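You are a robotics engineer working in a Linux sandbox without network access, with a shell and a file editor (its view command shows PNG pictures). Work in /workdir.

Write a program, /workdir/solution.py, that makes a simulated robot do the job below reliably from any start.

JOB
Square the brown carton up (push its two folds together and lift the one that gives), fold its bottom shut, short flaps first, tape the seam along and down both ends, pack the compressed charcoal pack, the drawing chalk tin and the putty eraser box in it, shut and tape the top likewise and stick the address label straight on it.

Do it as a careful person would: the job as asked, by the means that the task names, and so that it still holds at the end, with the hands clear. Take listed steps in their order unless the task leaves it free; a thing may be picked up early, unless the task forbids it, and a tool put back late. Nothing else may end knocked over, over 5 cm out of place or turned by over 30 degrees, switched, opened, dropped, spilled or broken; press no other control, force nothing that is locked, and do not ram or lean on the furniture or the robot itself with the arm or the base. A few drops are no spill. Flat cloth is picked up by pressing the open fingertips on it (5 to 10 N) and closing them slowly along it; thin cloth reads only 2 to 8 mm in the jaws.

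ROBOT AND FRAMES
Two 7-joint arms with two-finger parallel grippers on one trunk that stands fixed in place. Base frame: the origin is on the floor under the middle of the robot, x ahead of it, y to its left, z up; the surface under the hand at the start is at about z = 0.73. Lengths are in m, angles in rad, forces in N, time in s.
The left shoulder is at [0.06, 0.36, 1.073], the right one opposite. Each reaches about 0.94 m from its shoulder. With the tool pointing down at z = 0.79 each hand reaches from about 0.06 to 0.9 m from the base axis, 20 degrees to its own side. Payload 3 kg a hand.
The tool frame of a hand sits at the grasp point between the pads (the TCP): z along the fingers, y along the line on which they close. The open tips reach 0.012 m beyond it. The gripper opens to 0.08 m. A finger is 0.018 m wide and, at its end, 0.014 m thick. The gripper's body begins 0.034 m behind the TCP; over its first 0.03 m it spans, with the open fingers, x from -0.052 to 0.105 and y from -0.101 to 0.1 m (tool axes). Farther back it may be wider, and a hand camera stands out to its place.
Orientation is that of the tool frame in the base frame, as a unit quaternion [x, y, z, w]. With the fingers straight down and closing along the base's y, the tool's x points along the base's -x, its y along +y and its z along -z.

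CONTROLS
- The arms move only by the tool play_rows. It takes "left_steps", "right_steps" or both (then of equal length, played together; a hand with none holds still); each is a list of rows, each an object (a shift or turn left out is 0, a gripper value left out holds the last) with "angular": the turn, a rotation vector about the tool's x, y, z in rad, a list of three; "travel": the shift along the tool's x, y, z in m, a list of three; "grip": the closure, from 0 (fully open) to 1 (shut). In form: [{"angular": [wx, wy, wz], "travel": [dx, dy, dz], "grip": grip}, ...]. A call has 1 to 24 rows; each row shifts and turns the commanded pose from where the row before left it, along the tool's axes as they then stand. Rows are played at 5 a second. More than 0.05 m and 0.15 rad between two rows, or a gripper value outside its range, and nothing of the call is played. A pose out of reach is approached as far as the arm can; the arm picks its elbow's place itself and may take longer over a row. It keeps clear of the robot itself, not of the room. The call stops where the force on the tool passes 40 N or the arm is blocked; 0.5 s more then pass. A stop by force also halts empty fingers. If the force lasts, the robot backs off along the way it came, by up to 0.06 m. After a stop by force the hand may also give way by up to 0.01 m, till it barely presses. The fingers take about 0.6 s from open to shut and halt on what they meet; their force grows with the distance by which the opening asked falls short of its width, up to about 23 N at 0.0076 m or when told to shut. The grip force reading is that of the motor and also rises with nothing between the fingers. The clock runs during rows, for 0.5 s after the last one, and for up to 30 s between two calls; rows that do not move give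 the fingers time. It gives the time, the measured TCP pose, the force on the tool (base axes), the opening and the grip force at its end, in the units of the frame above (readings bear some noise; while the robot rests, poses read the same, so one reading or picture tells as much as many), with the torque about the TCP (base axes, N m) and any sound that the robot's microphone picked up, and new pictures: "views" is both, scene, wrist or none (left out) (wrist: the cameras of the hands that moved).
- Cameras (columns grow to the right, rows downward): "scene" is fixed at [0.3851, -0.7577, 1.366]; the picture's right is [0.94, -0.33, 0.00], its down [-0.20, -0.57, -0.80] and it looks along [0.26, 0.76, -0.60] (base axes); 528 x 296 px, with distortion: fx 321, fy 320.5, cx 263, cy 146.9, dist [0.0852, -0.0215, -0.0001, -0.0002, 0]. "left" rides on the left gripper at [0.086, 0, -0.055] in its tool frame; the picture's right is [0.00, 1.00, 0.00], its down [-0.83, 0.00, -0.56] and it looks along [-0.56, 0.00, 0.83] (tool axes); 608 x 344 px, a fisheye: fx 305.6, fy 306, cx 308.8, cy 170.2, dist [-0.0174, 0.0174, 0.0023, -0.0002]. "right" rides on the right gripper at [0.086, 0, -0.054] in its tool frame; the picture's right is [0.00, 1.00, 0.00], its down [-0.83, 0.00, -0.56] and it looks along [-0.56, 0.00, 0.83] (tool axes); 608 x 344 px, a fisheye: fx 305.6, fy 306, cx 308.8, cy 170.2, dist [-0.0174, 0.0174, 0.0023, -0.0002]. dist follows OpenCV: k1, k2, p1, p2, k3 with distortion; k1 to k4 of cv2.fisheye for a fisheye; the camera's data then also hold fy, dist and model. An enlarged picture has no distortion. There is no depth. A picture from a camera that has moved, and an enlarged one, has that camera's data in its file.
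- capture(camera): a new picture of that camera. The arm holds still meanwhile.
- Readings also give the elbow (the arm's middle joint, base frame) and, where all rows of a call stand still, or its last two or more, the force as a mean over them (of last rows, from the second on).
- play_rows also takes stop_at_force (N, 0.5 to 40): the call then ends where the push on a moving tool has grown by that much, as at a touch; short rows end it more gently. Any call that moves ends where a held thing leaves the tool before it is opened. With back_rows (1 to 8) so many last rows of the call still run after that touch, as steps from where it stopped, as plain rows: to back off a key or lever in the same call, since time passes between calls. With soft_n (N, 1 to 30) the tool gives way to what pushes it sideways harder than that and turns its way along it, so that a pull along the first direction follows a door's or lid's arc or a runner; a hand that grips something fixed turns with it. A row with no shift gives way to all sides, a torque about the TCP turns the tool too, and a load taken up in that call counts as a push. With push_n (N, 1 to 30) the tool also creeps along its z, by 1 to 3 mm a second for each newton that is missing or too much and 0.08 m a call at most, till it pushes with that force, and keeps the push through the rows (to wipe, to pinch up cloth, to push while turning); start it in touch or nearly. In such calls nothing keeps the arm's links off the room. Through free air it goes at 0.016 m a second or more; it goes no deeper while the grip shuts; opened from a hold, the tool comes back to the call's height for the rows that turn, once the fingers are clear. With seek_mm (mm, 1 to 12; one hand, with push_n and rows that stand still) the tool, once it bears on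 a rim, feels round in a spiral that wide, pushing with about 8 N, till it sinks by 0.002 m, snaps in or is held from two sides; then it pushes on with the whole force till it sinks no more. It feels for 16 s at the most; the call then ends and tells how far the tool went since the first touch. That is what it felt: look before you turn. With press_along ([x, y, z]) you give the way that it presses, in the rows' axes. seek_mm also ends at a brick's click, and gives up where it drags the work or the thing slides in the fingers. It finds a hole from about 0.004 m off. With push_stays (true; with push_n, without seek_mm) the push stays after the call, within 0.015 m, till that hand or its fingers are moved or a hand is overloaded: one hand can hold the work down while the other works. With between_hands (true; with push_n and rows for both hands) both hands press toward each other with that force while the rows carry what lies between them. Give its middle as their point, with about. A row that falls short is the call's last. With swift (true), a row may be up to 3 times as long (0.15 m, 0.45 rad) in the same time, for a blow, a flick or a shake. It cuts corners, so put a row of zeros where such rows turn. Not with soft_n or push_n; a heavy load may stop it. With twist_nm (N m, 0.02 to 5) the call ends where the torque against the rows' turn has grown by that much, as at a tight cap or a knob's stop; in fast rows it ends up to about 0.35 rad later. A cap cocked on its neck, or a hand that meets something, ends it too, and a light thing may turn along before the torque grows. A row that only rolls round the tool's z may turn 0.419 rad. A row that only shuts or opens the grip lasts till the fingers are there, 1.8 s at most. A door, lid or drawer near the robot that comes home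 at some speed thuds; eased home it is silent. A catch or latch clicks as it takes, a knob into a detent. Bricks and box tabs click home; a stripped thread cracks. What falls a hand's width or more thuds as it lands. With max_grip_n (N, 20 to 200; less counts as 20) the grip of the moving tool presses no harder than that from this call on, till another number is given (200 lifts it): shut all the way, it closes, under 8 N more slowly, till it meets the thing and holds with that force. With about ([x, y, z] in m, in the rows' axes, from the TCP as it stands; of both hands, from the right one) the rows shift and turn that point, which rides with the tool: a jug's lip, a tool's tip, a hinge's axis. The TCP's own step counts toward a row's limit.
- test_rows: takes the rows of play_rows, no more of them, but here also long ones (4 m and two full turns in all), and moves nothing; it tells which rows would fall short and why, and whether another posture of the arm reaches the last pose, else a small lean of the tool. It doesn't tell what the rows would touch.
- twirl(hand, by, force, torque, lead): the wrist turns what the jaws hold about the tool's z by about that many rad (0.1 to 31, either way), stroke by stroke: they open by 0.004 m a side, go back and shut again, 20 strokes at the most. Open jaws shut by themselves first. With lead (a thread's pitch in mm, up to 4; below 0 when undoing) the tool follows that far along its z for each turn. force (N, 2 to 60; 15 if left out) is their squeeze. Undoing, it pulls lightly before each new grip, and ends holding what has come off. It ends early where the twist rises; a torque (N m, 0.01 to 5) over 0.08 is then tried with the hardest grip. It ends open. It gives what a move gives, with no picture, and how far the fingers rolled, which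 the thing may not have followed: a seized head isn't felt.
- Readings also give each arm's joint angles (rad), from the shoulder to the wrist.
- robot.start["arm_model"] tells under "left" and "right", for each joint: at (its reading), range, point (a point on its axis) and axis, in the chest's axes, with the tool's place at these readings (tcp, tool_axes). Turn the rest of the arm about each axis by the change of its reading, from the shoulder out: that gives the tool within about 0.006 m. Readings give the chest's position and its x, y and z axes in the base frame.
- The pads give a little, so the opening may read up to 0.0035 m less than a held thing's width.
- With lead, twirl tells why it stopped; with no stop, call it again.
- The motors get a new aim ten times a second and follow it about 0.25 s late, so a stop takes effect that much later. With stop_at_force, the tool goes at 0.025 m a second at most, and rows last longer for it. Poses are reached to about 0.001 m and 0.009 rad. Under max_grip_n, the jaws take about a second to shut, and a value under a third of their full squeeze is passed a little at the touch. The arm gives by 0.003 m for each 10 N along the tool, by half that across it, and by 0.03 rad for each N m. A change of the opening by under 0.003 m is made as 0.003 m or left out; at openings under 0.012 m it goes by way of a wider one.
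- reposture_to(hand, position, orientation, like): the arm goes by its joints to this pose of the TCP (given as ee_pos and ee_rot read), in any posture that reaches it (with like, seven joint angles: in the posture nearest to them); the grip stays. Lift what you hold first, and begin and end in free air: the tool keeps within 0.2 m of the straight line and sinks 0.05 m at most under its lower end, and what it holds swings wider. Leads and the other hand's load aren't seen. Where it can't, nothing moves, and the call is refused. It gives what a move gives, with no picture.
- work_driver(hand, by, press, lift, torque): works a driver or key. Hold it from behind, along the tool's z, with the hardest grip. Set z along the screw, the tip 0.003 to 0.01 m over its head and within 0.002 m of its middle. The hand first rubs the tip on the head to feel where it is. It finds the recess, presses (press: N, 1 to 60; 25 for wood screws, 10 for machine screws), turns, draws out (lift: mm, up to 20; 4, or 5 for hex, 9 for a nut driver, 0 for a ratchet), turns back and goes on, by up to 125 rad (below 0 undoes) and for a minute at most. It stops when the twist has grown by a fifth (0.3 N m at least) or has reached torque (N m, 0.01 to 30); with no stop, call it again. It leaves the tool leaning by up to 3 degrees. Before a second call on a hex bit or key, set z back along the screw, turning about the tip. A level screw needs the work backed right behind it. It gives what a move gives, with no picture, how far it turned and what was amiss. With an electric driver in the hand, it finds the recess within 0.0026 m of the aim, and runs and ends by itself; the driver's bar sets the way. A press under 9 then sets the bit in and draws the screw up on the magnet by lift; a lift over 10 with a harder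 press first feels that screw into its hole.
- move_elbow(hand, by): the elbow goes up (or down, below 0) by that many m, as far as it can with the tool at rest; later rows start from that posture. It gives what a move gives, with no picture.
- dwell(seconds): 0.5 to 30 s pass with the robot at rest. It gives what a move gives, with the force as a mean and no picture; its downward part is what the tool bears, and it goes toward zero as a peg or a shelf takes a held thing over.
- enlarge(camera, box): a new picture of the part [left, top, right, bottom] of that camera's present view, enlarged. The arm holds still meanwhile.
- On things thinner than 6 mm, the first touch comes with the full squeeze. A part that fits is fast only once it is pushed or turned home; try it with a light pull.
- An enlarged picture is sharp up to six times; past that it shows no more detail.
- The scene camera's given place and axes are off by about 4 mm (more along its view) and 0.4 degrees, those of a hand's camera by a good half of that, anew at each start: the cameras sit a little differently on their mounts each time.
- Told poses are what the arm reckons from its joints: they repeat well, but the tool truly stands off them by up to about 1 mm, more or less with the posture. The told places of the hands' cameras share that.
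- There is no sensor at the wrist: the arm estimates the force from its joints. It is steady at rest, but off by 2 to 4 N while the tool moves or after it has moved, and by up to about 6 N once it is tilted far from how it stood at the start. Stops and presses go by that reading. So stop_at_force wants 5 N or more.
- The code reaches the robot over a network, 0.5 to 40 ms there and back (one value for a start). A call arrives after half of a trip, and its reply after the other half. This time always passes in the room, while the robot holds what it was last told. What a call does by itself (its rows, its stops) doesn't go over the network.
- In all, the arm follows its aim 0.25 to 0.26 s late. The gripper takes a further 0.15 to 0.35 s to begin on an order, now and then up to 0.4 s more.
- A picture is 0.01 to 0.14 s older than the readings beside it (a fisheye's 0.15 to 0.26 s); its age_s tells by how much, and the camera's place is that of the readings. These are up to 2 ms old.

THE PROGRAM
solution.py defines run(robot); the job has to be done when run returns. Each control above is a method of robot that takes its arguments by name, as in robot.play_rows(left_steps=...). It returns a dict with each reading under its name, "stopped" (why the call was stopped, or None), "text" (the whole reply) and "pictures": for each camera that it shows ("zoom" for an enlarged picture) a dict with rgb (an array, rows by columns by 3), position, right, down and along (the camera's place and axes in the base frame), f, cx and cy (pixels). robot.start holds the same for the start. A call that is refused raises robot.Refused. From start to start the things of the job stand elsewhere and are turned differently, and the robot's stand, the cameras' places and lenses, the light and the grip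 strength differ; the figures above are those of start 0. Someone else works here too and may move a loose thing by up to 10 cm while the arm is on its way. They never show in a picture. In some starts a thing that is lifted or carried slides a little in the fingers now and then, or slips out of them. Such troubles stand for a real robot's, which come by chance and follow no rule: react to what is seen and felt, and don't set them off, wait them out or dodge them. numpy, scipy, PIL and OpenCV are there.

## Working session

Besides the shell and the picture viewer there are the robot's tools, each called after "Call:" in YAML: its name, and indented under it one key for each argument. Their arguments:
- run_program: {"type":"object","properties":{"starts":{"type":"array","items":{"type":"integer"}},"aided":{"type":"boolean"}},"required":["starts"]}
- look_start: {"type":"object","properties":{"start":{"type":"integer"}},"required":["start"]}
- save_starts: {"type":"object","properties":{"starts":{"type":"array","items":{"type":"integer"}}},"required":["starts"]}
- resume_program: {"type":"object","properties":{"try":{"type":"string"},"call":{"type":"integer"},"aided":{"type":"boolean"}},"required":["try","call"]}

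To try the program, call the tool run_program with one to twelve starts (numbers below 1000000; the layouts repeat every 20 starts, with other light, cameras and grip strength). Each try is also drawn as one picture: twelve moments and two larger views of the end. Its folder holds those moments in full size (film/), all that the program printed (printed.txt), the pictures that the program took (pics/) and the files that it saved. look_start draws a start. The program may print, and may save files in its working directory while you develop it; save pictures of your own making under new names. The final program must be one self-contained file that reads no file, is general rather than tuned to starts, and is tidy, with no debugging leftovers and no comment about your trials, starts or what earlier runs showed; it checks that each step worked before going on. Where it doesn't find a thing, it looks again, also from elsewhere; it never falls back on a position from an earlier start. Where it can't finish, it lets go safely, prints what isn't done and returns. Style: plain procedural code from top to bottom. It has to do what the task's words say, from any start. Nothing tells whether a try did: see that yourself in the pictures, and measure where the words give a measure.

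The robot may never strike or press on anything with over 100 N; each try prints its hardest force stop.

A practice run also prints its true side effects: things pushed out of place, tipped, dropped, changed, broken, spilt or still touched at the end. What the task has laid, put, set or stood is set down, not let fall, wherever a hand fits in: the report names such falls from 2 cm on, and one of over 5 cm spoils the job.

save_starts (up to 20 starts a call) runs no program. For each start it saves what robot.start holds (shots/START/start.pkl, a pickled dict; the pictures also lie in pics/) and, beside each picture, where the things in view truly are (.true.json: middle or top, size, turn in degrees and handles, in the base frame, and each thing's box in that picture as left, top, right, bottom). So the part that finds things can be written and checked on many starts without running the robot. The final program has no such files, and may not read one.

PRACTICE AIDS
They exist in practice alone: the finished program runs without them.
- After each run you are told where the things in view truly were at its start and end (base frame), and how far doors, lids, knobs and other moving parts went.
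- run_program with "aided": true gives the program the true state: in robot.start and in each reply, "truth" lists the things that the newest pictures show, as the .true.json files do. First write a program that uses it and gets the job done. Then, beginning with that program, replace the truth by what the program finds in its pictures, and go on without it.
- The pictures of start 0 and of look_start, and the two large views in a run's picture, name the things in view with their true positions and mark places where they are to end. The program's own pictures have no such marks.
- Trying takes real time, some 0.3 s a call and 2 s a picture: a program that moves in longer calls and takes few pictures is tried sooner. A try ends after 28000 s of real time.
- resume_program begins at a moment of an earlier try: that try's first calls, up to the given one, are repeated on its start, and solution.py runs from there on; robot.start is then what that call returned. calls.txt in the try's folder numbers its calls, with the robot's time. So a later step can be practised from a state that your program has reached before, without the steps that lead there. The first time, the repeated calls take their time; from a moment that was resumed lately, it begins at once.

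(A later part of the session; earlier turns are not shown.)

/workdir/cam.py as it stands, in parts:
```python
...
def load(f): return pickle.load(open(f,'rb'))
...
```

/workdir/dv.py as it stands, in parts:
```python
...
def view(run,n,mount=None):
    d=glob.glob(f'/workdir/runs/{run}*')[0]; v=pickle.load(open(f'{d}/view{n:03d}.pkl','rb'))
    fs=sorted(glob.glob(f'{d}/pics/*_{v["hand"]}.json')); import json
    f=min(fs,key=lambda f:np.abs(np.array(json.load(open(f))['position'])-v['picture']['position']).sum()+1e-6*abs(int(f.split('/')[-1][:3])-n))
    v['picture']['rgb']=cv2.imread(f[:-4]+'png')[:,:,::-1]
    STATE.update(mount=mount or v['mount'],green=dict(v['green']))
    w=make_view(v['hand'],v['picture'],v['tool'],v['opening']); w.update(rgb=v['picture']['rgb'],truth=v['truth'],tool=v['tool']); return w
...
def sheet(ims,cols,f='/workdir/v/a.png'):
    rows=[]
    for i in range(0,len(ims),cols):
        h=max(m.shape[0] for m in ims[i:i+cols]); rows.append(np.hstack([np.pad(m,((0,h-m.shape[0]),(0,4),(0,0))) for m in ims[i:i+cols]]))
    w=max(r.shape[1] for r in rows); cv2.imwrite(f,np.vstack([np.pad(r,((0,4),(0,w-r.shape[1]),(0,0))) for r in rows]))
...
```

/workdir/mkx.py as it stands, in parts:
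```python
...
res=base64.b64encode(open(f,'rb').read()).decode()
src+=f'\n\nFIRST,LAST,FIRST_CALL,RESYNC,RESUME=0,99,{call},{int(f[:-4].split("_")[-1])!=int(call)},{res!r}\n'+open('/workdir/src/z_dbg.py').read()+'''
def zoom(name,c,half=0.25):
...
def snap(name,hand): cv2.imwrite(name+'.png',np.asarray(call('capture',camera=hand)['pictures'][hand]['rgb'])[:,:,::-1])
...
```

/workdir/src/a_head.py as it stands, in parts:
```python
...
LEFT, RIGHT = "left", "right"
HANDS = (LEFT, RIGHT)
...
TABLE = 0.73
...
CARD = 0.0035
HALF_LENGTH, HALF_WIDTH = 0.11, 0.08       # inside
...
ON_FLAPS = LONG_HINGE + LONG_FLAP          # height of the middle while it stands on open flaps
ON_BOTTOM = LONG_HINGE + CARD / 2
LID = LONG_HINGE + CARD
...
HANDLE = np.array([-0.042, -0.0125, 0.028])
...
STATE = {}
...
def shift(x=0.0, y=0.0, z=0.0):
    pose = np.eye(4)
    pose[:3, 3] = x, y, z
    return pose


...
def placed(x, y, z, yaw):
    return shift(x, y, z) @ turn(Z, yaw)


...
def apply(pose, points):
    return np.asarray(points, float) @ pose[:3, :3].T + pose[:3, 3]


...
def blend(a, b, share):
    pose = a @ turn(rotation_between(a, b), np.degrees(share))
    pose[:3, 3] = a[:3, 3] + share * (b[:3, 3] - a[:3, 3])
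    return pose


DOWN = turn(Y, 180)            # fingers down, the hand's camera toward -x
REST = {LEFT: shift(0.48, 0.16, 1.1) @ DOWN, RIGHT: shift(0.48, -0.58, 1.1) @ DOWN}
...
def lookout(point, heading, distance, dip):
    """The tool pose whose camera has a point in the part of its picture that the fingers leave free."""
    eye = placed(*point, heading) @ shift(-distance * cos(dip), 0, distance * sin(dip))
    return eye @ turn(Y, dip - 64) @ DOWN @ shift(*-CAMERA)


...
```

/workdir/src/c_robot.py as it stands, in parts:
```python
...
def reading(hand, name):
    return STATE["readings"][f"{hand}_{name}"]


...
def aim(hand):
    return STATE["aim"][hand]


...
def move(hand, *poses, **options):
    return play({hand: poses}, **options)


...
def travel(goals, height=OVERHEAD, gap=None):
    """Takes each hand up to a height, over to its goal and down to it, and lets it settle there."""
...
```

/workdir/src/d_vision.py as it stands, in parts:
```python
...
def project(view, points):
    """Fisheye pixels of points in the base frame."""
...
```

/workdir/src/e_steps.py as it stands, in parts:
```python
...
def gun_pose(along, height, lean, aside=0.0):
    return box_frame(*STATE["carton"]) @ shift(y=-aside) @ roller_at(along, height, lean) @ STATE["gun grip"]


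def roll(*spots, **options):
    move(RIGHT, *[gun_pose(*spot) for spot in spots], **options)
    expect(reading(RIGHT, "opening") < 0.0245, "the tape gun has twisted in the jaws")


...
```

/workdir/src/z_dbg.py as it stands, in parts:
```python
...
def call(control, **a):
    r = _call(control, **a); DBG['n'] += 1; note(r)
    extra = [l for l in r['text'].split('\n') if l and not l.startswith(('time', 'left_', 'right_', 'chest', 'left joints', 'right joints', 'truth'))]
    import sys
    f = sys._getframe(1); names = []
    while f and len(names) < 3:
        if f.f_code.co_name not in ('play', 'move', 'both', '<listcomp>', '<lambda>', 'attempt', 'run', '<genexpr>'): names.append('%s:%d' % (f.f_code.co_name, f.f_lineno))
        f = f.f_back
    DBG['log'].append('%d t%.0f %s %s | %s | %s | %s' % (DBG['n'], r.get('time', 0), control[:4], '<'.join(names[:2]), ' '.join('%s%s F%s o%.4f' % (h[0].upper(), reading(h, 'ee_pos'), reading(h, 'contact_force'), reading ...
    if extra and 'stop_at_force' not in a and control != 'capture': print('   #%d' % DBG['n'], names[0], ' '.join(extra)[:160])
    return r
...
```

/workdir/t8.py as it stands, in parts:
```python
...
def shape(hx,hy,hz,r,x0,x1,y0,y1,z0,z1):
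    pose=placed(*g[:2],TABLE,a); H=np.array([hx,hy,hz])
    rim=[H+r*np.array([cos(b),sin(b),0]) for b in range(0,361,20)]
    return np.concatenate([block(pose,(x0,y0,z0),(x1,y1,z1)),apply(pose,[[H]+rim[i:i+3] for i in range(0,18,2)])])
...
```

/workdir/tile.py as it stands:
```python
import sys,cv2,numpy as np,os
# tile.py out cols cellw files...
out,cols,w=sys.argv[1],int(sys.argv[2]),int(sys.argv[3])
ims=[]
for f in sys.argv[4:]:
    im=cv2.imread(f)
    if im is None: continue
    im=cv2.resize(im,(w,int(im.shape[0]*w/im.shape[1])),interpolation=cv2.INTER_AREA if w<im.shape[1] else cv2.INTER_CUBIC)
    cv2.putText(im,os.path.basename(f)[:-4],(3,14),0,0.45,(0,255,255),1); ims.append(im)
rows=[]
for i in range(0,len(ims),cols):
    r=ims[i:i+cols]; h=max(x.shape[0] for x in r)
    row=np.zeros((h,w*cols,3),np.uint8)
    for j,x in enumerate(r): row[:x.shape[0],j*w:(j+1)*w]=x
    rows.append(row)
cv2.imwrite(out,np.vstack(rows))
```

Call:
resume_program:
  try: "063_start14"
  call: 96
  aided: true

```text
start 14: the program ran to its end; ended at 656 s after 229 calls; force stops 0; side effects: none; picture: runs/068_start14/film.png
truly, at the start (base frame, m): brown carton middle [0.643, -0.105, 0.732], turned -90.0 degrees; compressed charcoal pack middle [0.626, 0.267, 0.76], turned -90.0 degrees; brown carton inside top [0.603, -0.105, 0.813], turned -90.0 degrees; drawing chalk tin middle [0.536, 0.282, 0.759], turned -90.0 degrees; putty eraser box middle [0.546, 0.167, 0.765], turned 0.0 degrees; address label middle [0.76, 0.14, 0.805], turned -90.0 degrees; order board middle [0.581, 0.237, 0.746], turned -90.0 degrees; brown carton front bottom flap middle [0.557, -0.105, 0.732], turned to 0.0 degrees (shut 90.0, open 0.0); brown carton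 left bottom flap middle [0.561, -0.075, 0.738], turned to 0.0 degrees (shut 90.0, open 0.0); brown carton left wall middle [0.643, -0.075, 0.738], turned to 2.0 degrees (shut 90.0, open 0.0); brown carton back bottom flap middle [0.557, -0.265, 0.741], turned to 0.0 degrees (shut 90.0, open 0.0); brown carton back wall middle [0.643, -0.265, 0.741], turned to 178.0 degrees (shut 90.0, open 0.0); brown carton right bottom flap middle [0.561, -0.295, 0.735], turned to -0.0 degrees (shut 90.0, open 0.0); brown carton right wall middle [0.643, -0.295, 0.735], turned to 2.0 degrees (shut 90.0, open 0.0); brown carton left top flap middle [0.725, -0.075, 0.738], turned to 0.0 degrees (shut 90.0, open 0.0); brown carton front top flap middle [0.729, -0.105, 0.732], turned to 0.0 degrees (shut 90.0, open 0.0)
truly, at the end (base frame, m): brown carton middle [0.624, -0.253, 0.777], turned -180.0 degrees; address label middle [0.623, -0.13, 0.825], turned -90.0 degrees; brown carton back top flap middle [0.623, -0.129, 0.823], turned to 90.3 degrees (shut 90.0, open 0.0); brown carton right top flap middle [0.552, -0.171, 0.819], turned to 90.0 degrees (shut 90.0, open 0.0); brown carton back wall middle [0.623, -0.089, 0.777], turned to 90.2 degrees (shut 90.0, open 0.0); brown carton front top flap middle [0.623, -0.212, 0.823], turned to 90.2 degrees (shut 90.0, open 0.0); brown carton right wall middle [0.511, -0.171, 0.777], turned to 89.8 degrees (shut 90.0, open 0.0); red tape gun middle [0.674, -0.494, 0.759], turned 11.0 degrees; order board middle [0.581, 0.237, 0.746], turned -90.0 degrees
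truly, parts that move: brown carton front bottom flap turns from 90 (shut) to 0 (open) degrees: 0 at the start, 0 to 90.3 on the way, 90 at the end; brown carton left bottom flap turns from 90 (shut) to 0 (open) degrees: 0 at the start, 0 to 90 on the way, 89.7 at the end; brown carton left wall turns from 90 (shut) to 0 (open) degrees: 2 at the start, 2 to 90 on the way, 89.8 at the end; brown carton back bottom flap turns from 90 (shut) to 0 (open) degrees: 0 at the start, 0 to 90.3 on the way, 90 at the end; brown carton back wall turns from 90 (shut) to 0 (open) degrees: 178 at the start, 90 to 178 on the way, 90.2 at the end; brown carton right bottom flap turns from 90 (shut) to 0 (open) degrees: -0 at the start, -0 to 90.5 on the way, 89.7 at the end; brown carton right wall turns from 90 (shut) to 0 (open) degrees: 2 at the start, 2 to 89.9 on the way, 89.8 at the end; brown carton left top flap turns from 90 (shut) to 0 (open) degrees: 0 at the start, 0 to 148.4 on the way, 90 at the end
 bbf=90 btf=-49 fbf=90 ftf=-49 lbf=90 lw=90 rbf=90
  fit 231 brown upri q0.94 (0.588 -0.157 -40.0) [ 90 -49 -49  88  88] err 0.1 0.1 -0.0 bbf=90 btf=-49 fbf=90 ftf=-49 lbf=90 ltf=90 lw=90 rbf=90 rtf=84
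== 14 fold the top's long flaps  #232 t469
  fit 234 brown upri q0.93 (0.588 -0.158 -40.0) [ 90 -49 -49 114  88] err 0.2 -0.0 0.0 bbf=90 btf=-49 fbf=90 ftf=-49 lbf=90 ltf=90 lw=90 rbf=90 rtf=84
  fit 243 brown upri q0.99 (0.621 -0.171 -0.0) [ 90 -49 -49 114  88] err 0.1 -0.1 -0.0 bbf=90 btf=-49 fbf=90 ftf=-49 ltf=89 lw=90 rbf=90 rtf=84
  fit 251 brown upri q0.99 (0.622 -0.170 0.3) [90 53 54 88 88] err 0.2 0.1 0.3 bbf=90 btf=53 fbf=90 ftf=53 ltf=89 lw=90 rbf=90 rtf=87
== 15 tape the top  #252 t514
  fit 256 red gun_ q1.00 (0.667 -0.658 0.5) 
   #263 roll:890 heard: rip
PRESS 0.118 5.2 0.022 34.7
   #264 roll:890 heard: rip, snap, rip
   #269 roll:890 heard: rip
   #270 roll:890 heard: rip
   #274 roll:890 heard: rip, rip, rip, rip
   #275 roll:890 heard: rip, rip
   #276 roll:890 heard: rip
PRESS -0.118 7.0 0.022 34.9
   #277 roll:890 heard: rip, snap, rip
   #279 roll:890 heard: snap
  fit 289 brown upri q0.98 (0.622 -0.170 0.2) [90 87 87 90 90] err -0.2 0.1 0.2 bbf=90 btf=90 fbf=90 ftf=90 ltf=90 lw=90 rbf=90 rtf=90
SHARES [np.float64(1.0), np.float64(0.0)]
== 16 stick the label on  #294 t604
  fit 296 white  q0.00 (0.755 0.255 0.0) err -5.0 115.0 0.0 
  fit 296 white  q1.00 (0.759 0.138 -0.2) err -1.0 -1.6 -0.2 
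  fit 298 white  q1.00 (0.761 0.140 -0.1) err 0.9 -0.4 -0.1 
  fit 323 brown upri q0.95 (0.622 -0.171 0.3) [90 87 86 90 90] err -1.0 0.3 0.3 bbf=90 btf=90 fbf=90 ftf=90 ltf=90 lw=90 rbf=90 rtf=90
  fit 323 white  q1.00 (0.621 -0.130 0.5) err -1.7 0.2 0.5 
   #325 travel:358 the left forearm leant on something, up to 26 N stops so far: 1 stopped in row 7 (left hand): the arm was blocked (forearm on something outside); the commanded 
Traceback (most recent call last):
  File "solution.py", line 1222, in run
    try: _run(robot)
         ~~~~^^^^^^^
  File "solution.py", line 1151, in run
    rest(*HANDS)
    ~~~~^^^^^^^^
  File "solution.py", line 365, in rest
    travel(goals)
    ~~~~~~^^^^^^^
  File "solution.py", line 358, in travel
    play(paths, gap=gap)
    ~~~~^^^^^^^^^^^^^^^^
  File "solution.py", line 317, in play
    raise Trouble(reply["stopped"] or "a pose is out of reach")
<run_path>.Trouble: stopped in row 7 (left hand): the arm was blocked (forearm on something outside); the commanded pose is now the measured one

end #325 t656 cpu 7
```

```bash
cd /workdir && head -24 runs/068_start14/printed.txt | cut -c1-150; tail -4 runs/068_start14/log.txt | cut -c1-150; ls runs/068_start14/film | tail -2; ls runs/068_start14 | tr '\n' ' '; python3 - <<'EOF'
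exec(open('/workdir/dv.py').read())
import re
ns=sorted(int(f[-7:-4]) for f in glob.glob('/workdir/runs/068_start14/view*.pkl'))
a=[n for n in ns if n>125][:3]; b=[n for n in ns if n>=289][:3]
vs=[view('068_start14',n) for n in a+b]
ims=[cv2.resize(np.ascontiguousarray(v['rgb'][:200,180:440,::-1]),None,fx=1.9,fy=1.9,interpolation=cv2.INTER_CUBIC) for v in vs]
sheet(ims+[cv2.imread(sorted(glob.glob('/workdir/runs/068_start14/film/*'))[-1])],3)
EOF
```

```text
== 7 tape the bottom  #96 t192
  fit 100 red gun_ q1.00 (0.665 -0.657 0.4) err 3.3 1.6 0.4 
PRESS 0.118 4.7 0.022 35.1
   #108 roll:890 heard: rip
   #114 roll:890 heard: rip
   #115 roll:890 heard: rip
   #119 roll:890 heard: rip, rip, rip, rip
   #120 roll:890 heard: rip, rip
   #121 roll:890 heard: rip
PRESS -0.118 7.7 0.022 35.5
   #122 roll:890 heard: rip
   #128 roll:890 heard: snap
  fit 137 brown stan q0.94 (0.627 -0.169 1.2) [ 90  87 100 105  90] err -0.7 -0.0 0.2 bbf=90 fbf=90 lbf=90 lw=90 rbf=90
SHARES [np.float64(1.0), np.float64(1.0)]
== 8 turn the carton over  #142 t286
  fit 154 brown upri q0.96 (0.619 -0.219 1.0) [90  2  3  1  0] err -0.2 -0.5 -0.0 bbf=90 fbf=90 lw=90 rbf=90
== 9 open the top  #155 t315
  fit 157 brown upri q0.96 (0.619 -0.219 1.0) [90  2  3  1  0] err -0.1 -0.5 -0.0 bbf=90 fbf=90 lw=90 rbf=90
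  fit 166 brown upri q0.90 (0.591 -0.159 -39.9) [90  2  2  0  1] err -0.0 0.1 0.1 bbf=90 fbf=90 lbf=90 lw=90 rbf=90
  fit 174 brown upri q0.91 (0.590 -0.159 -39.9) [ 90 -48 -49   0   1] err -0.2 0.1 0.1 bbf=90 btf=-49 fbf=90 ftf=-49 lw=90 rbf=90
== 10 pack the charcoal pack  #175 t356
  fit 178 print  q0.07 (0.593 0.264 94.5) err -32.6 -2.6 4.5 
  fit 178 print  q1.00 (0.625 0.266 91.5) err -0.6 -1.0 1.5 
  fit 180 print  q1.00 (0.626 0.265 90.2) err 0.1 -1.7 0.2 
322 t653 play travel:358<look_at:561 | L[0.4708, -0.0191, 1.0989] F[1.4, 0.0, 0.8] o0.0000 R[0.4711, -0.3216, 1.0969] F[-1.6, 1.8, 2.3] o0.0560 | bbf=
323 t0 capt pictures:555<look_at:562 |  | bbf=90 btf=90 fbf=90 ftf=90 ltf=90 lw=90 rbf=90 rtf=90 c[0.624, -0.253, 0.777] y-180 t90 | taken
324 t0 capt pictures:555<look_at:562 |  | bbf=90 btf=90 fbf=90 ftf=90 ltf=90 lw=90 rbf=90 rtf=90 c[0.624, -0.253, 0.777] y-180 t90 | taken
325 t656 play travel:358<rest:365 | L[0.4738, 0.0678, 1.0994] F[1.5, 0.3, 0.9] o0.0000 R[0.4757, -0.4516, 1.0978] F[-0.5, 1.1, -1.3] o0.0560 | bbf=90 
10_616s.png
11_656s.png
calls.txt film film.png log.txt pics printed.txt solution.py state_07_96.pkl state_08_142.pkl state_09_155.pkl state_10_175.pkl state_11_191.pkl state_12_206.pkl state_13_221.pkl state_14_232.pkl state_15_252.pkl state_16_294.pkl view100.pkl view137.pkl view138.pkl view141.pkl view154.pkl view155.pkl view157.pkl view158.pkl view166.pkl view167.pkl view174.pkl view175.pkl view178.pkl view180.pkl view191.pkl view193.pkl view195.pkl view206.pkl view208.pkl view210.pkl view221.pkl view223.pkl view224.pkl view231.pkl view232.pkl view234.pkl view235.pkl view243.pkl view244.pkl view251.pkl view252.pkl view256.pkl view289.pkl view290.pkl view293.pkl view296.pkl view298.pkl view323.pkl view324.pkl 
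```

View /workdir/v/a.png

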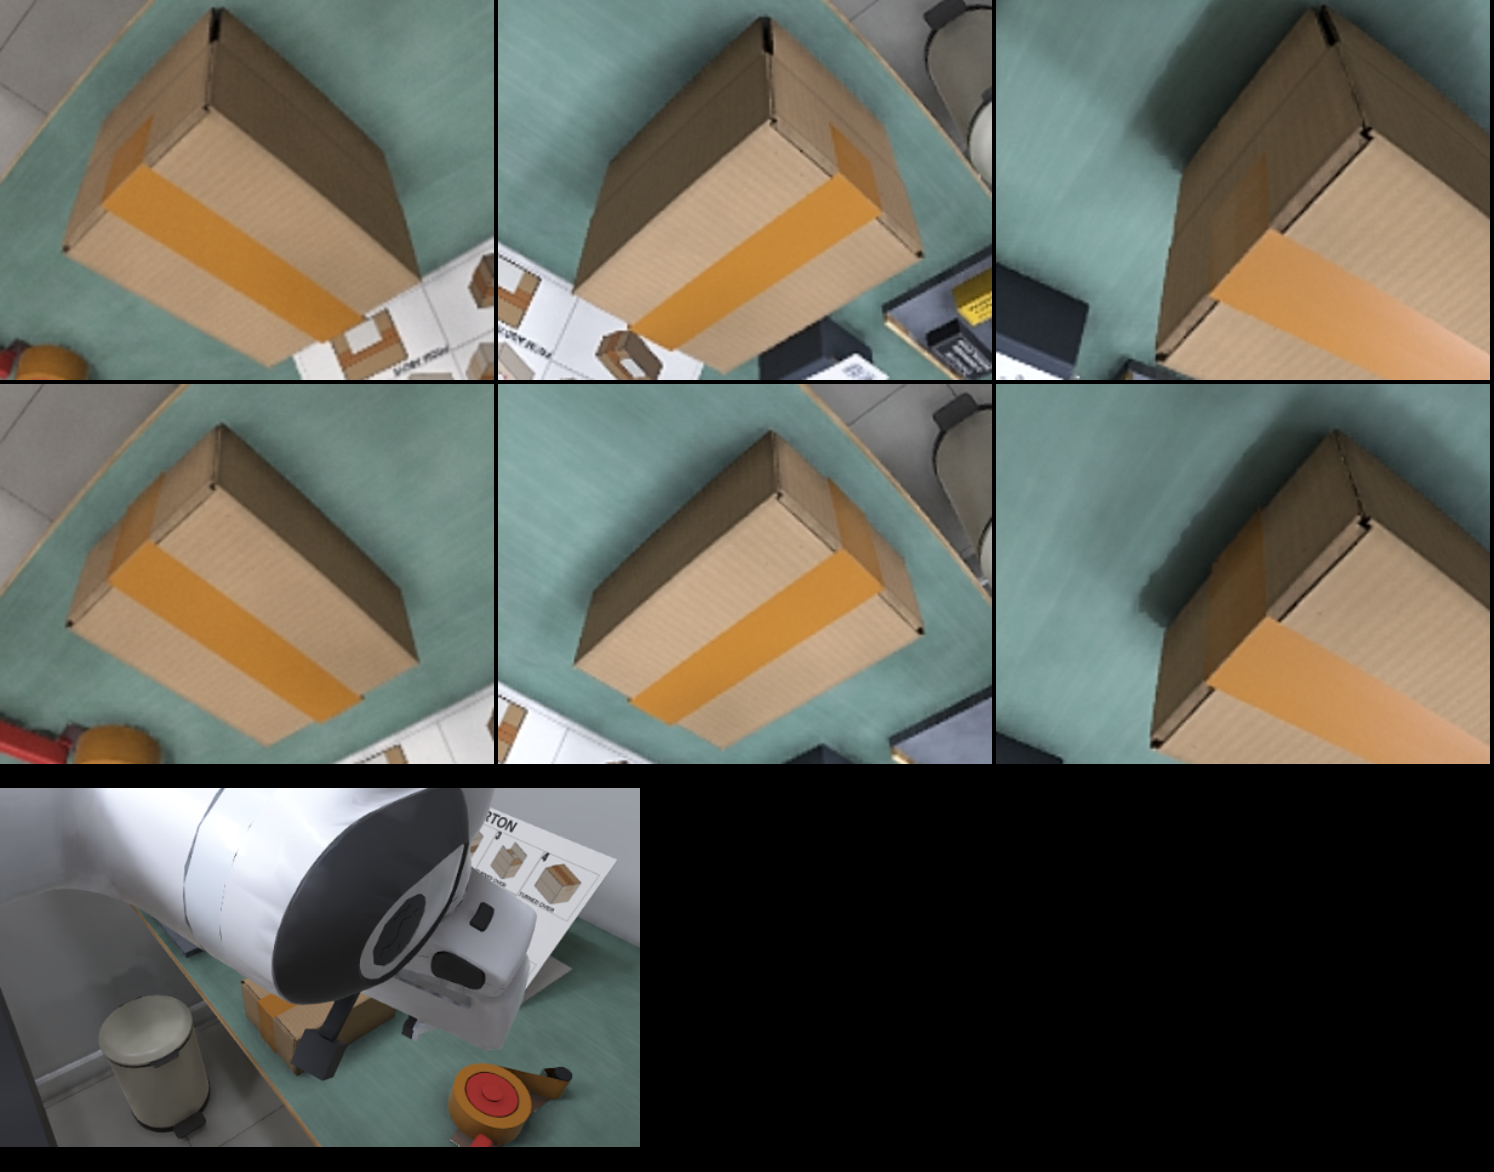

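```bash
cd /workdir && cat >> dv.py <<'EOF'
def rect(v,P):
    u=project(v,P).astype(np.float32); return cv2.remap(np.ascontiguousarray(v['rgb'][:,:,::-1]),u[...,0],u[...,1],cv2.INTER_CUBIC)
def wall(v,box,end):
    ys,zs=np.meshgrid(np.arange(0.06,-0.06,-0.0005),np.arange(0.005,-0.1,-0.0005))
    im=rect(v,apply(box,np.stack([0*ys+end*(HALF_LENGTH+CARD),ys,LID+zs],-1))); im=np.clip(im*(150/im.mean()),0,255).astype(np.uint8)
    for k in range(0,10): cv2.line(im,(0,10+20*k),(8,10+20*k),(255,255,255),1)
    return im
EOF
python3 - <<'EOF'
exec(open('/workdir/dv.py').read())
B=placed(0.6275,-0.169,TABLE+ON_FLAPS,1); U=placed(0.622,-0.170,TABLE+ON_BOTTOM,0.2)
V={n:view('068_start14',n) for n in (137,138,141,154,155,289,290,293)}
F=placed(0.619,-0.219,TABLE+ON_BOTTOM,1)
sheet([wall(V[137],B,-1),wall(V[138],B,-1),wall(V[141],B,1),wall(V[154],F,-1),wall(V[289],U,-1),wall(V[293],U,1)],6)
for n,b in ((137,B),(289,U),(290,U)):
  v=V[n]
  for y in (0,0.05):
    u=project(v,apply(b,[(-HALF_LENGTH-CARD,y,LID-d) for d in np.arange(0.01,0.07,0.015)])).round().astype(int); print(n,y,[ (round(float(v['red'][b_,a]),2),round(float(v['blue'][b_,a]),2)) for a,b_ in u])
EOF
tail -3 runs/068_start14/calls.txt | cut -c1-300
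```

```text
137 0 [(0.34, -0.59), (0.36, -0.63), (0.35, -0.59), (0.37, -0.62), (0.26, -0.44)]
137 0.05 [(0.19, -0.31), (0.19, -0.34), (0.2, -0.33), (0.2, -0.33), (0.2, -0.34)]
289 0 [(0.33, -0.58), (0.33, -0.56), (0.31, -0.57), (0.3, -0.55), (0.29, -0.53)]
289 0.05 [(0.19, -0.32), (0.19, -0.34), (0.19, -0.35), (0.2, -0.33), (0.19, -0.33)]
290 0 [(0.32, -0.57), (0.32, -0.56), (0.31, -0.56), (0.3, -0.53), (0.29, -0.52)]
290 0.05 [(0.19, -0.32), (0.19, -0.34), (0.19, -0.33), (0.2, -0.33), (0.19, -0.32)]
323 653.4 s capture
324 653.4 s capture
325 655.7 s play_rows
```

View /workdir/v/a.png

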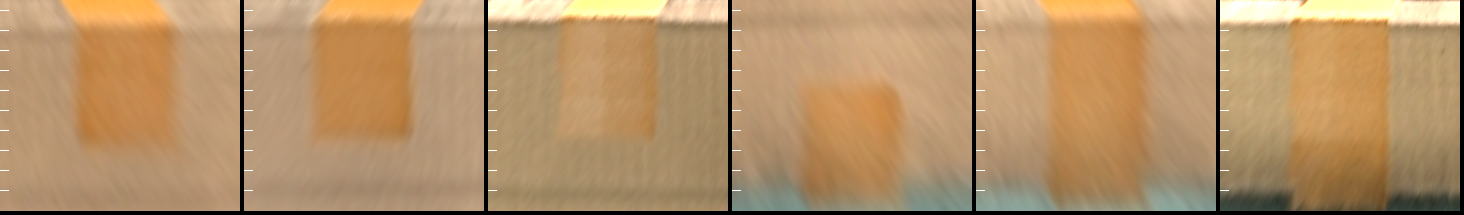

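```bash
cd /workdir && python3 -c "
import cv2
a=cv2.imread('runs/068_start14/film.png'); print(a.shape); h=a.shape[0]; cv2.imwrite('v/b.png',a[int(h*0.58):])"
```

```text
(1000, 1280, 3)
```

View /workdir/v/b.png

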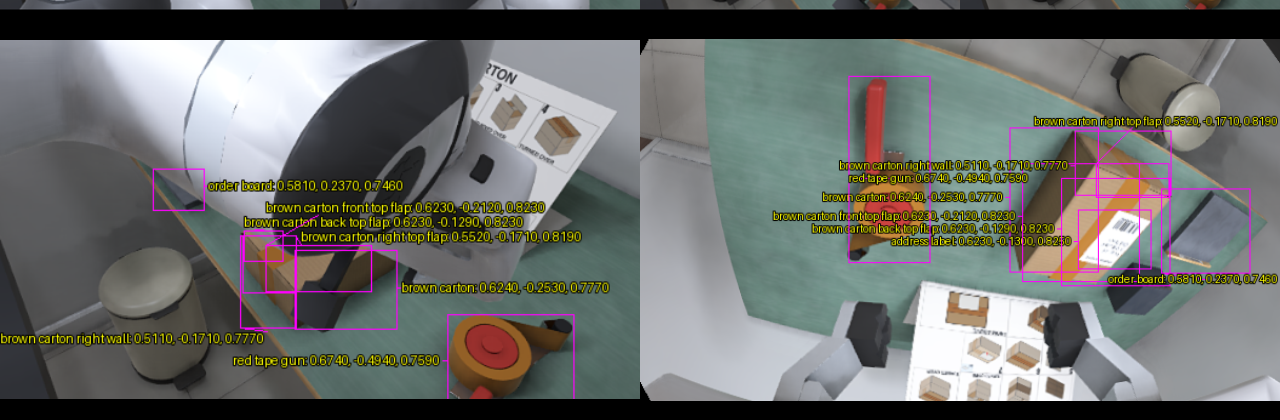

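```bash
cd /workdir && python3 - <<'EOF'
p='src/z_dbg.py'; s=open(p).read()
s=s.replace("""'%s%s F%s o%.4f' % (h[0].upper(), reading(h, 'ee_pos'), reading(h, 'contact_force'), reading(h, 'opening'))""","""'%s%s F%s o%.4f E%s' % (h[0].upper(), reading(h, 'ee_pos'), reading(h, 'contact_force'), reading(h, 'opening'), np.round(reading(h, 'elbow'), 2))""")
open(p,'w').write(s)
EOF
cat > x.py <<'EOF'
def experiment():
    for h in HANDS: print(reading(h,'elbow'),reading(h,'joint angles'))
    try: move(LEFT,blend(aim(LEFT),REST[LEFT],0.35))
    except Trouble as t: print(t)
    print(reading(LEFT,'elbow'),reading(LEFT,'joint angles'))
    snap('s','scene')
    travel({RIGHT:lookout((0.2,0.4,1.3),100,0.8,0)}); snap('a',RIGHT)
EOF
python3 mkx.py 068_start14 16 324 x.py
```

```text
(no output)
```

Call:
resume_program:
  try: "068_start14"
  call: 324

```text
start 14: the program ran to its end; ended at 658 s after 4 calls; force stops 0; side effects: none; picture: runs/069_start14/film.png
truly, at the start (base frame, m): brown carton middle [0.643, -0.105, 0.732], turned -90.0 degrees; compressed charcoal pack middle [0.626, 0.267, 0.76], turned -90.0 degrees; brown carton inside top [0.603, -0.105, 0.813], turned -90.0 degrees; drawing chalk tin middle [0.536, 0.282, 0.759], turned -90.0 degrees; putty eraser box middle [0.546, 0.167, 0.765], turned 0.0 degrees; address label middle [0.76, 0.14, 0.805], turned -90.0 degrees; order board middle [0.581, 0.237, 0.746], turned -90.0 degrees; brown carton front bottom flap middle [0.557, -0.105, 0.732], turned to 0.0 degrees (shut 90.0, open 0.0); brown carton left bottom flap middle [0.561, -0.075, 0.738], turned to 0.0 degrees (shut 90.0, open 0.0); brown carton left wall middle [0.643, -0.075, 0.738], turned to 2.0 degrees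 (shut 90.0, open 0.0); brown carton back bottom flap middle [0.557, -0.265, 0.741], turned to 0.0 degrees (shut 90.0, open 0.0); brown carton back wall middle [0.643, -0.265, 0.741], turned to 178.0 degrees (shut 90.0, open 0.0); brown carton right bottom flap middle [0.561, -0.295, 0.735], turned to -0.0 degrees (shut 90.0, open 0.0); brown carton right wall middle [0.643, -0.295, 0.735], turned to 2.0 degrees (shut 90.0, open 0.0); brown carton left top flap middle [0.725, -0.075, 0.738], turned to 0.0 degrees (shut 90.0, open 0.0); brown carton front top flap middle [0.729, -0.105, 0.732], turned to 0.0 degrees (shut 90.0, open 0.0)
truly, at the end (base frame, m): brown carton middle [0.624, -0.253, 0.777], turned -180.0 degrees; compressed charcoal pack middle [0.623, -0.166, 0.745], turned -90.0 degrees; drawing chalk tin middle [0.622, -0.166, 0.768], turned -89.0 degrees; putty eraser box middle [0.622, -0.167, 0.796], turned 90.0 degrees; address label middle [0.623, -0.13, 0.825], turned -90.0 degrees; brown carton back top flap middle [0.623, -0.129, 0.823], turned to 90.3 degrees (shut 90.0, open 0.0); brown carton right top flap middle [0.552, -0.171, 0.819], turned to 90.0 degrees (shut 90.0, open 0.0); brown carton back wall middle [0.623, -0.089, 0.777], turned to 90.2 degrees (shut 90.0, open 0.0); brown carton right wall middle [0.511, -0.171, 0.777], turned to 89.8 degrees (shut 90.0, open 0.0); brown carton front top flap middle [0.623, -0.212, 0.823], turned to 90.2 degrees (shut 90.0, open 0.0); brown carton left top flap middle [0.694, -0.17, 0.819], turned to 90.0 degrees (shut 90.0, open 0.0); order board middle [0.581, 0.237, 0.746], turned -90.0 degrees; brown carton right bottom flap middle [0.552, -0.171, 0.735], turned to 89.7 degrees (shut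 90.0, open 0.0); brown carton back bottom flap middle [0.623, -0.129, 0.732], turned to 90.0 degrees (shut 90.0, open 0.0)
truly, parts that move: brown carton front bottom flap turns from 90 (shut) to 0 (open) degrees: 0 at the start, 0 to 90.3 on the way, 90 at the end; brown carton left bottom flap turns from 90 (shut) to 0 (open) degrees: 0 at the start, 0 to 90 on the way, 89.7 at the end; brown carton left wall turns from 90 (shut) to 0 (open) degrees: 2 at the start, 2 to 90 on the way, 89.8 at the end; brown carton back bottom flap turns from 90 (shut) to 0 (open) degrees: 0 at the start, 0 to 90.3 on the way, 90 at the end; brown carton back wall turns from 90 (shut) to 0 (open) degrees: 178 at the start, 90 to 178 on the way, 90.2 at the end; brown carton right bottom flap turns from 90 (shut) to 0 (open) degrees: -0 at the start, -0 to 90.5 on the way, 89.7 at the end; brown carton right wall turns from 90 (shut) to 0 (open) degrees: 2 at the start, 2 to 89.8 on the way, 89.8 at the end; brown carton left top flap turns from 90 (shut) to 0 (open) degrees: 0 at the start, 0 to 148.4 on the way, 90 at the end
[0.2699, 0.4748, 1.2949] [-0.838, 0.864, 1.841, 2.166, -1.031, 1.117, 0.627]
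[0.003, -0.5821, 1.305] [1.033, -0.918, -0.902, 2.588, -0.639, 1.002, -0.218]
[0.2439, 0.5061, 1.2989] [-1.005, 0.867, 1.923, 2.215, -0.941, 1.223, 0.792]
end #328 t658 cpu 0
```

```bash
cd /workdir && python3 tile.py v/a.png 2 608 runs/069_start14/a.png start0/pics/000_left.png; cat kin.py | head -60; python3 - <<'EOF'
import pickle,sys
sys.path.insert(0,'/workdir')
import cam
st=cam.load('/workdir/shots/14/start.pkl')
for j in st['arm_model']['left']['joints'] if isinstance(st['arm_model']['left'],dict) and 'joints' in st['arm_model']['left'] else [st['arm_model']['left']]: print(j)
print(st['left_joint angles'],st['right_joint angles'])
EOF
```

```text
import numpy as np, cam
from scipy.spatial.transform import Rotation as Rot
st=cam.load('/workdir/shots/14/start.pkl'); M=st['arm_model']; CH=np.array(st['chest position'])
def rot(a,t):
    K=np.array([[0,-a[2],a[1]],[a[2],0,-a[0]],[-a[1],a[0],0]]); return np.eye(3)+np.sin(t)*K+(1-np.cos(t))*K@K
def fk(h,q):
    m=M[h]; R=np.eye(3); t=np.zeros(3); P=[];A=[]
    for i in range(7):
        a=np.array(m['axis'][i]); a/=np.linalg.norm(a); p=np.array(m['point'][i])
        P.append(R@p+t+CH); A.append(R@a)
        Q=rot(a,q[i]-m['at'][i]); t=t+R@(p-Q@p); R=R@Q
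    return R@np.array(m['tcp'])+t+CH, R@np.array(m['tool_axes']).T, np.array(P), np.array(A)
def ik(h,p,R,q,n=40):
    rg=np.array(M[h]['range']); mid=rg.mean(1); half=(rg[:,1]-rg[:,0])/2; q=np.array(q,float)
    for k in range(n):
        t,Q,P,A=fk(h,q); e=np.r_[p-t,0.3*Rot.from_matrix(R@Q.T).as_rotvec()]
        J=np.vstack([np.cross(A,t-P).T,0.3*A.T]); Ji=J.T@np.linalg.inv(J@J.T+1e-4*np.eye(6))
        u=(q-mid)/half; g=-0.3*u**5-0.02*(q-np.array(M[h]['at']))*np.array([0,0,1,0,0,0,0])
        d=Ji@e+((np.eye(7)-Ji@J)@g if k<n-6 else 0); d*=min(1,0.2/(np.abs(d).max()+1e-9))
        q=np.clip(q+d,rg[:,0],rg[:,1])
    t,Q,P,A=fk(h,q)
    return q,np.linalg.norm(p-t)+0.3*Rot.from_matrix(R@Q.T).magnitude(),np.minimum(q-rg[:,0],rg[:,1]-q).min()
def follow(h,poses,q=None,show=True):
    q=np.array(M[h]['at']) if q is None else q; p0,R0,_,_=fk(h,q); worst=0; mm=9
    for p,R in poses:
        rv=Rot.from_matrix(R0.T@R).as_rotvec(); n=int(max(np.linalg.norm(p-p0)/0.08,np.linalg.norm(rv)/0.25))+1
        for i in range(1,n+1): q,e,m=ik(h,p0+(p-p0)*i/n,R0@Rot.from_rotvec(rv*i/n).as_matrix(),q,14 if i<n else 30)
        p0,R0=p,R; worst=max(worst,e); mm=min(mm,m)
        if show: P=fk(h,q)[2]; print(h[0],p.round(2),'err %.3f marg %.2f'%(e,m),q.round(2),'wrist',P[4].round(2),'elb',P[3].round(2))
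    return q,worst,mm
{'at': [0.13771, 0.05253, 0.09791, 2.14082, -0.00541, 0.94876, 0.23859], 'range': [[-2.86234, 2.86234], [-1.72788, 1.72788], [-2.86234, 2.86234], [0.10472, 3.03687], [-2.86234, 2.86234], [-0.57596, 3.12414], [-3.64774, 2.07694]], 'point': [[0.06, 0.36, 0.0], [0.06, 0.36, 0.0], [0.0764, 0.3577, 0.3156], [0.1565, 0.3385, 0.3113], [0.5065, 0.2537, 0.1545], [0.5065, 0.2537, 0.1545], [0.592, 0.2328, 0.0475]], 'axis': [[0.0, 0.0, -1.0], [0.1373, 0.9905, 0.0], [-0.052, 0.0072, -0.9986], [0.2333, 0.9724, -0.0051], [-0.7895, 0.1925, 0.5828], [0.2364, 0.9717, -0.0007], [0.0003, 0.0007, 1.0]], 'slides': [False, False, False, False, False, False, False], 'tcp': [0.592, 0.2327, -0.0525], 'tool_axes': [[-1.0, 0.0001, 0.0003], [0.0001, 1.0, -0.0007], [-0.0003, -0.0007, -1.0]]}
[0.138, 0.052, 0.098, 2.142, -0.005, 0.949, 0.239] [0.293, 0.086, 0.084, 2.114, -0.009, 0.942, 0.382]
```

View /workdir/v/a.png

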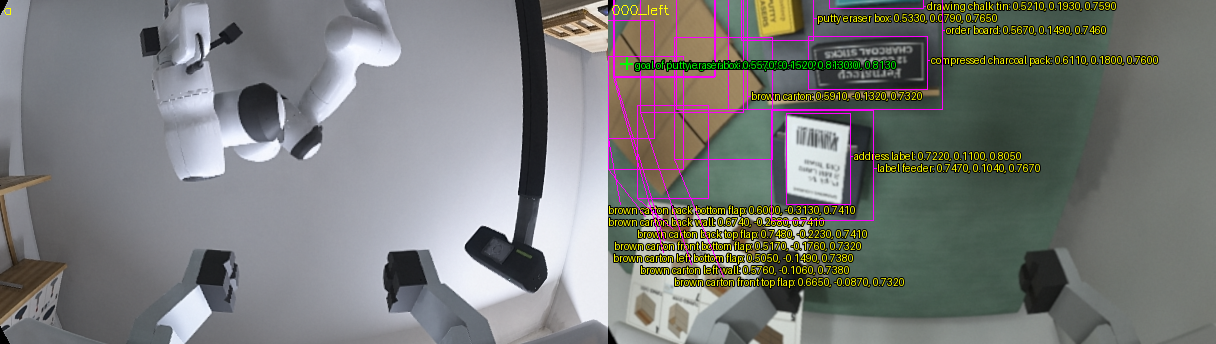

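```bash
cd /workdir
cat > x.py <<'EOF'
def experiment():
    STATE["gun grip"] = shift(*HANDLE) @ DOWN
    STATE['aim'][RIGHT]=gun_pose(0.118,-0.065,0)
    for z in np.arange(-0.061,-0.01,0.004):
        STATE['heard']=''; roll((0.118,z,0)); print(round(z,3),'snap' in STATE['heard'])
EOF
python3 mkx.py 068_start14 15 263 x.py
```

```text
(no output)
```

Call:
resume_program:
  try: "068_start14"
  call: 263

```text
start 14: the program ran to its end; ended at 548 s after 13 calls; force stops 0; side effects: parcel back top is still touched; parcel front top is still touched; parcel gun is still touched; picture: runs/070_start14/film.png
truly, at the start (base frame, m): brown carton middle [0.643, -0.105, 0.732], turned -90.0 degrees; compressed charcoal pack middle [0.626, 0.267, 0.76], turned -90.0 degrees; brown carton inside top [0.603, -0.105, 0.813], turned -90.0 degrees; drawing chalk tin middle [0.536, 0.282, 0.759], turned -90.0 degrees; putty eraser box middle [0.546, 0.167, 0.765], turned 0.0 degrees; address label middle [0.76, 0.14, 0.805], turned -90.0 degrees; order board middle [0.581, 0.237, 0.746], turned -90.0 degrees; brown carton front bottom flap middle [0.557, -0.105, 0.732], turned to 0.0 degrees (shut 90.0, open 0.0); brown carton left bottom flap middle [0.561, -0.075, 0.738], turned to 0.0 degrees (shut 90.0, open 0.0); brown carton left wall middle [0.643, -0.075, 0.738], turned to 2.0 degrees (shut 90.0, open 0.0); brown carton back bottom flap middle [0.557, -0.265, 0.741], turned to 0.0 degrees (shut 90.0, open 0.0); brown carton back wall middle [0.643, -0.265, 0.741], turned to 178.0 degrees (shut 90.0, open 0.0); brown carton right bottom flap middle [0.561, -0.295, 0.735], turned to -0.0 degrees (shut 90.0, open 0.0); brown carton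 right wall middle [0.643, -0.295, 0.735], turned to 2.0 degrees (shut 90.0, open 0.0); brown carton left top flap middle [0.725, -0.075, 0.738], turned to 0.0 degrees (shut 90.0, open 0.0); brown carton front top flap middle [0.729, -0.105, 0.732], turned to 0.0 degrees (shut 90.0, open 0.0)
truly, at the end (base frame, m): brown carton middle [0.621, -0.252, 0.777], turned -180.0 degrees; compressed charcoal pack middle [0.621, -0.165, 0.745], turned -90.0 degrees; drawing chalk tin middle [0.62, -0.165, 0.768], turned -90.0 degrees; putty eraser box middle [0.62, -0.167, 0.796], turned 90.0 degrees; address label middle [0.76, 0.14, 0.805], turned -90.0 degrees; red tape gun middle [0.793, -0.164, 0.957], turned 3.0 degrees; brown carton front top flap middle [0.621, -0.211, 0.823], turned to 89.8 degrees (shut 90.0, open 0.0); brown carton back top flap middle [0.621, -0.129, 0.823], turned to 90.2 degrees (shut 90.0, open 0.0); brown carton right bottom flap middle [0.55, -0.17, 0.735], turned to 89.7 degrees (shut 90.0, open 0.0); brown carton back wall middle [0.621, -0.088, 0.777], turned to 90.2 degrees (shut 90.0, open 0.0); brown carton front bottom flap middle [0.621, -0.211, 0.732], turned to 90.0 degrees (shut 90.0, open 0.0); brown carton back bottom flap middle [0.621, -0.129, 0.732], turned to 90.0 degrees (shut 90.0, open 0.0); brown carton left top flap middle [0.692, -0.17, 0.819], turned to 89.9 degrees (shut 90.0, open 0.0); brown carton left bottom flap middle [0.692, -0.17, 0.735], turned to 89.7 degrees (shut 90.0, open 0.0); brown carton left wall middle [0.733, -0.17, 0.777], turned to 89.9 degrees (shut 90.0, open 0.0); leaflet middle [1.014, -0.16, 0.863], turned -90.0 degrees
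truly, parts that move: brown carton front bottom flap turns from 90 (shut) to 0 (open) degrees: 0 at the start, 0 to 90.3 on the way, 90 at the end; brown carton left bottom flap turns from 90 (shut) to 0 (open) degrees: 0 at the start, 0 to 90 on the way, 89.7 at the end; brown carton left wall turns from 90 (shut) to 0 (open) degrees: 2 at the start, 2 to 90 on the way, 89.9 at the end; brown carton back bottom flap turns from 90 (shut) to 0 (open) degrees: 0 at the start, 0 to 90.3 on the way, 90 at the end; brown carton back wall turns from 90 (shut) to 0 (open) degrees: 178 at the start, 90 to 178 on the way, 90.2 at the end; brown carton right bottom flap turns from 90 (shut) to 0 (open) degrees: -0 at the start, -0 to 90.5 on the way, 89.7 at the end; brown carton right wall turns from 90 (shut) to 0 (open) degrees: 2 at the start, 2 to 2 on the way, 2 at the end; brown carton left top flap turns from 90 (shut) to 0 (open) degrees: 0 at the start, 0 to 148.4 on the way, 89.9 at the end
-0.061 False
   #265 roll:890 heard: rip
-0.057 False
-0.053 False
   #267 roll:890 heard: snap, rip
-0.049 True
-0.045 False
   #269 roll:890 heard: rip
-0.041 False
-0.037 False
-0.033 False
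-0.029 False
-0.025 False
   #274 roll:890 heard: rip
-0.021 False
-0.017 False
-0.013 False
end #276 t548 cpu 1
```

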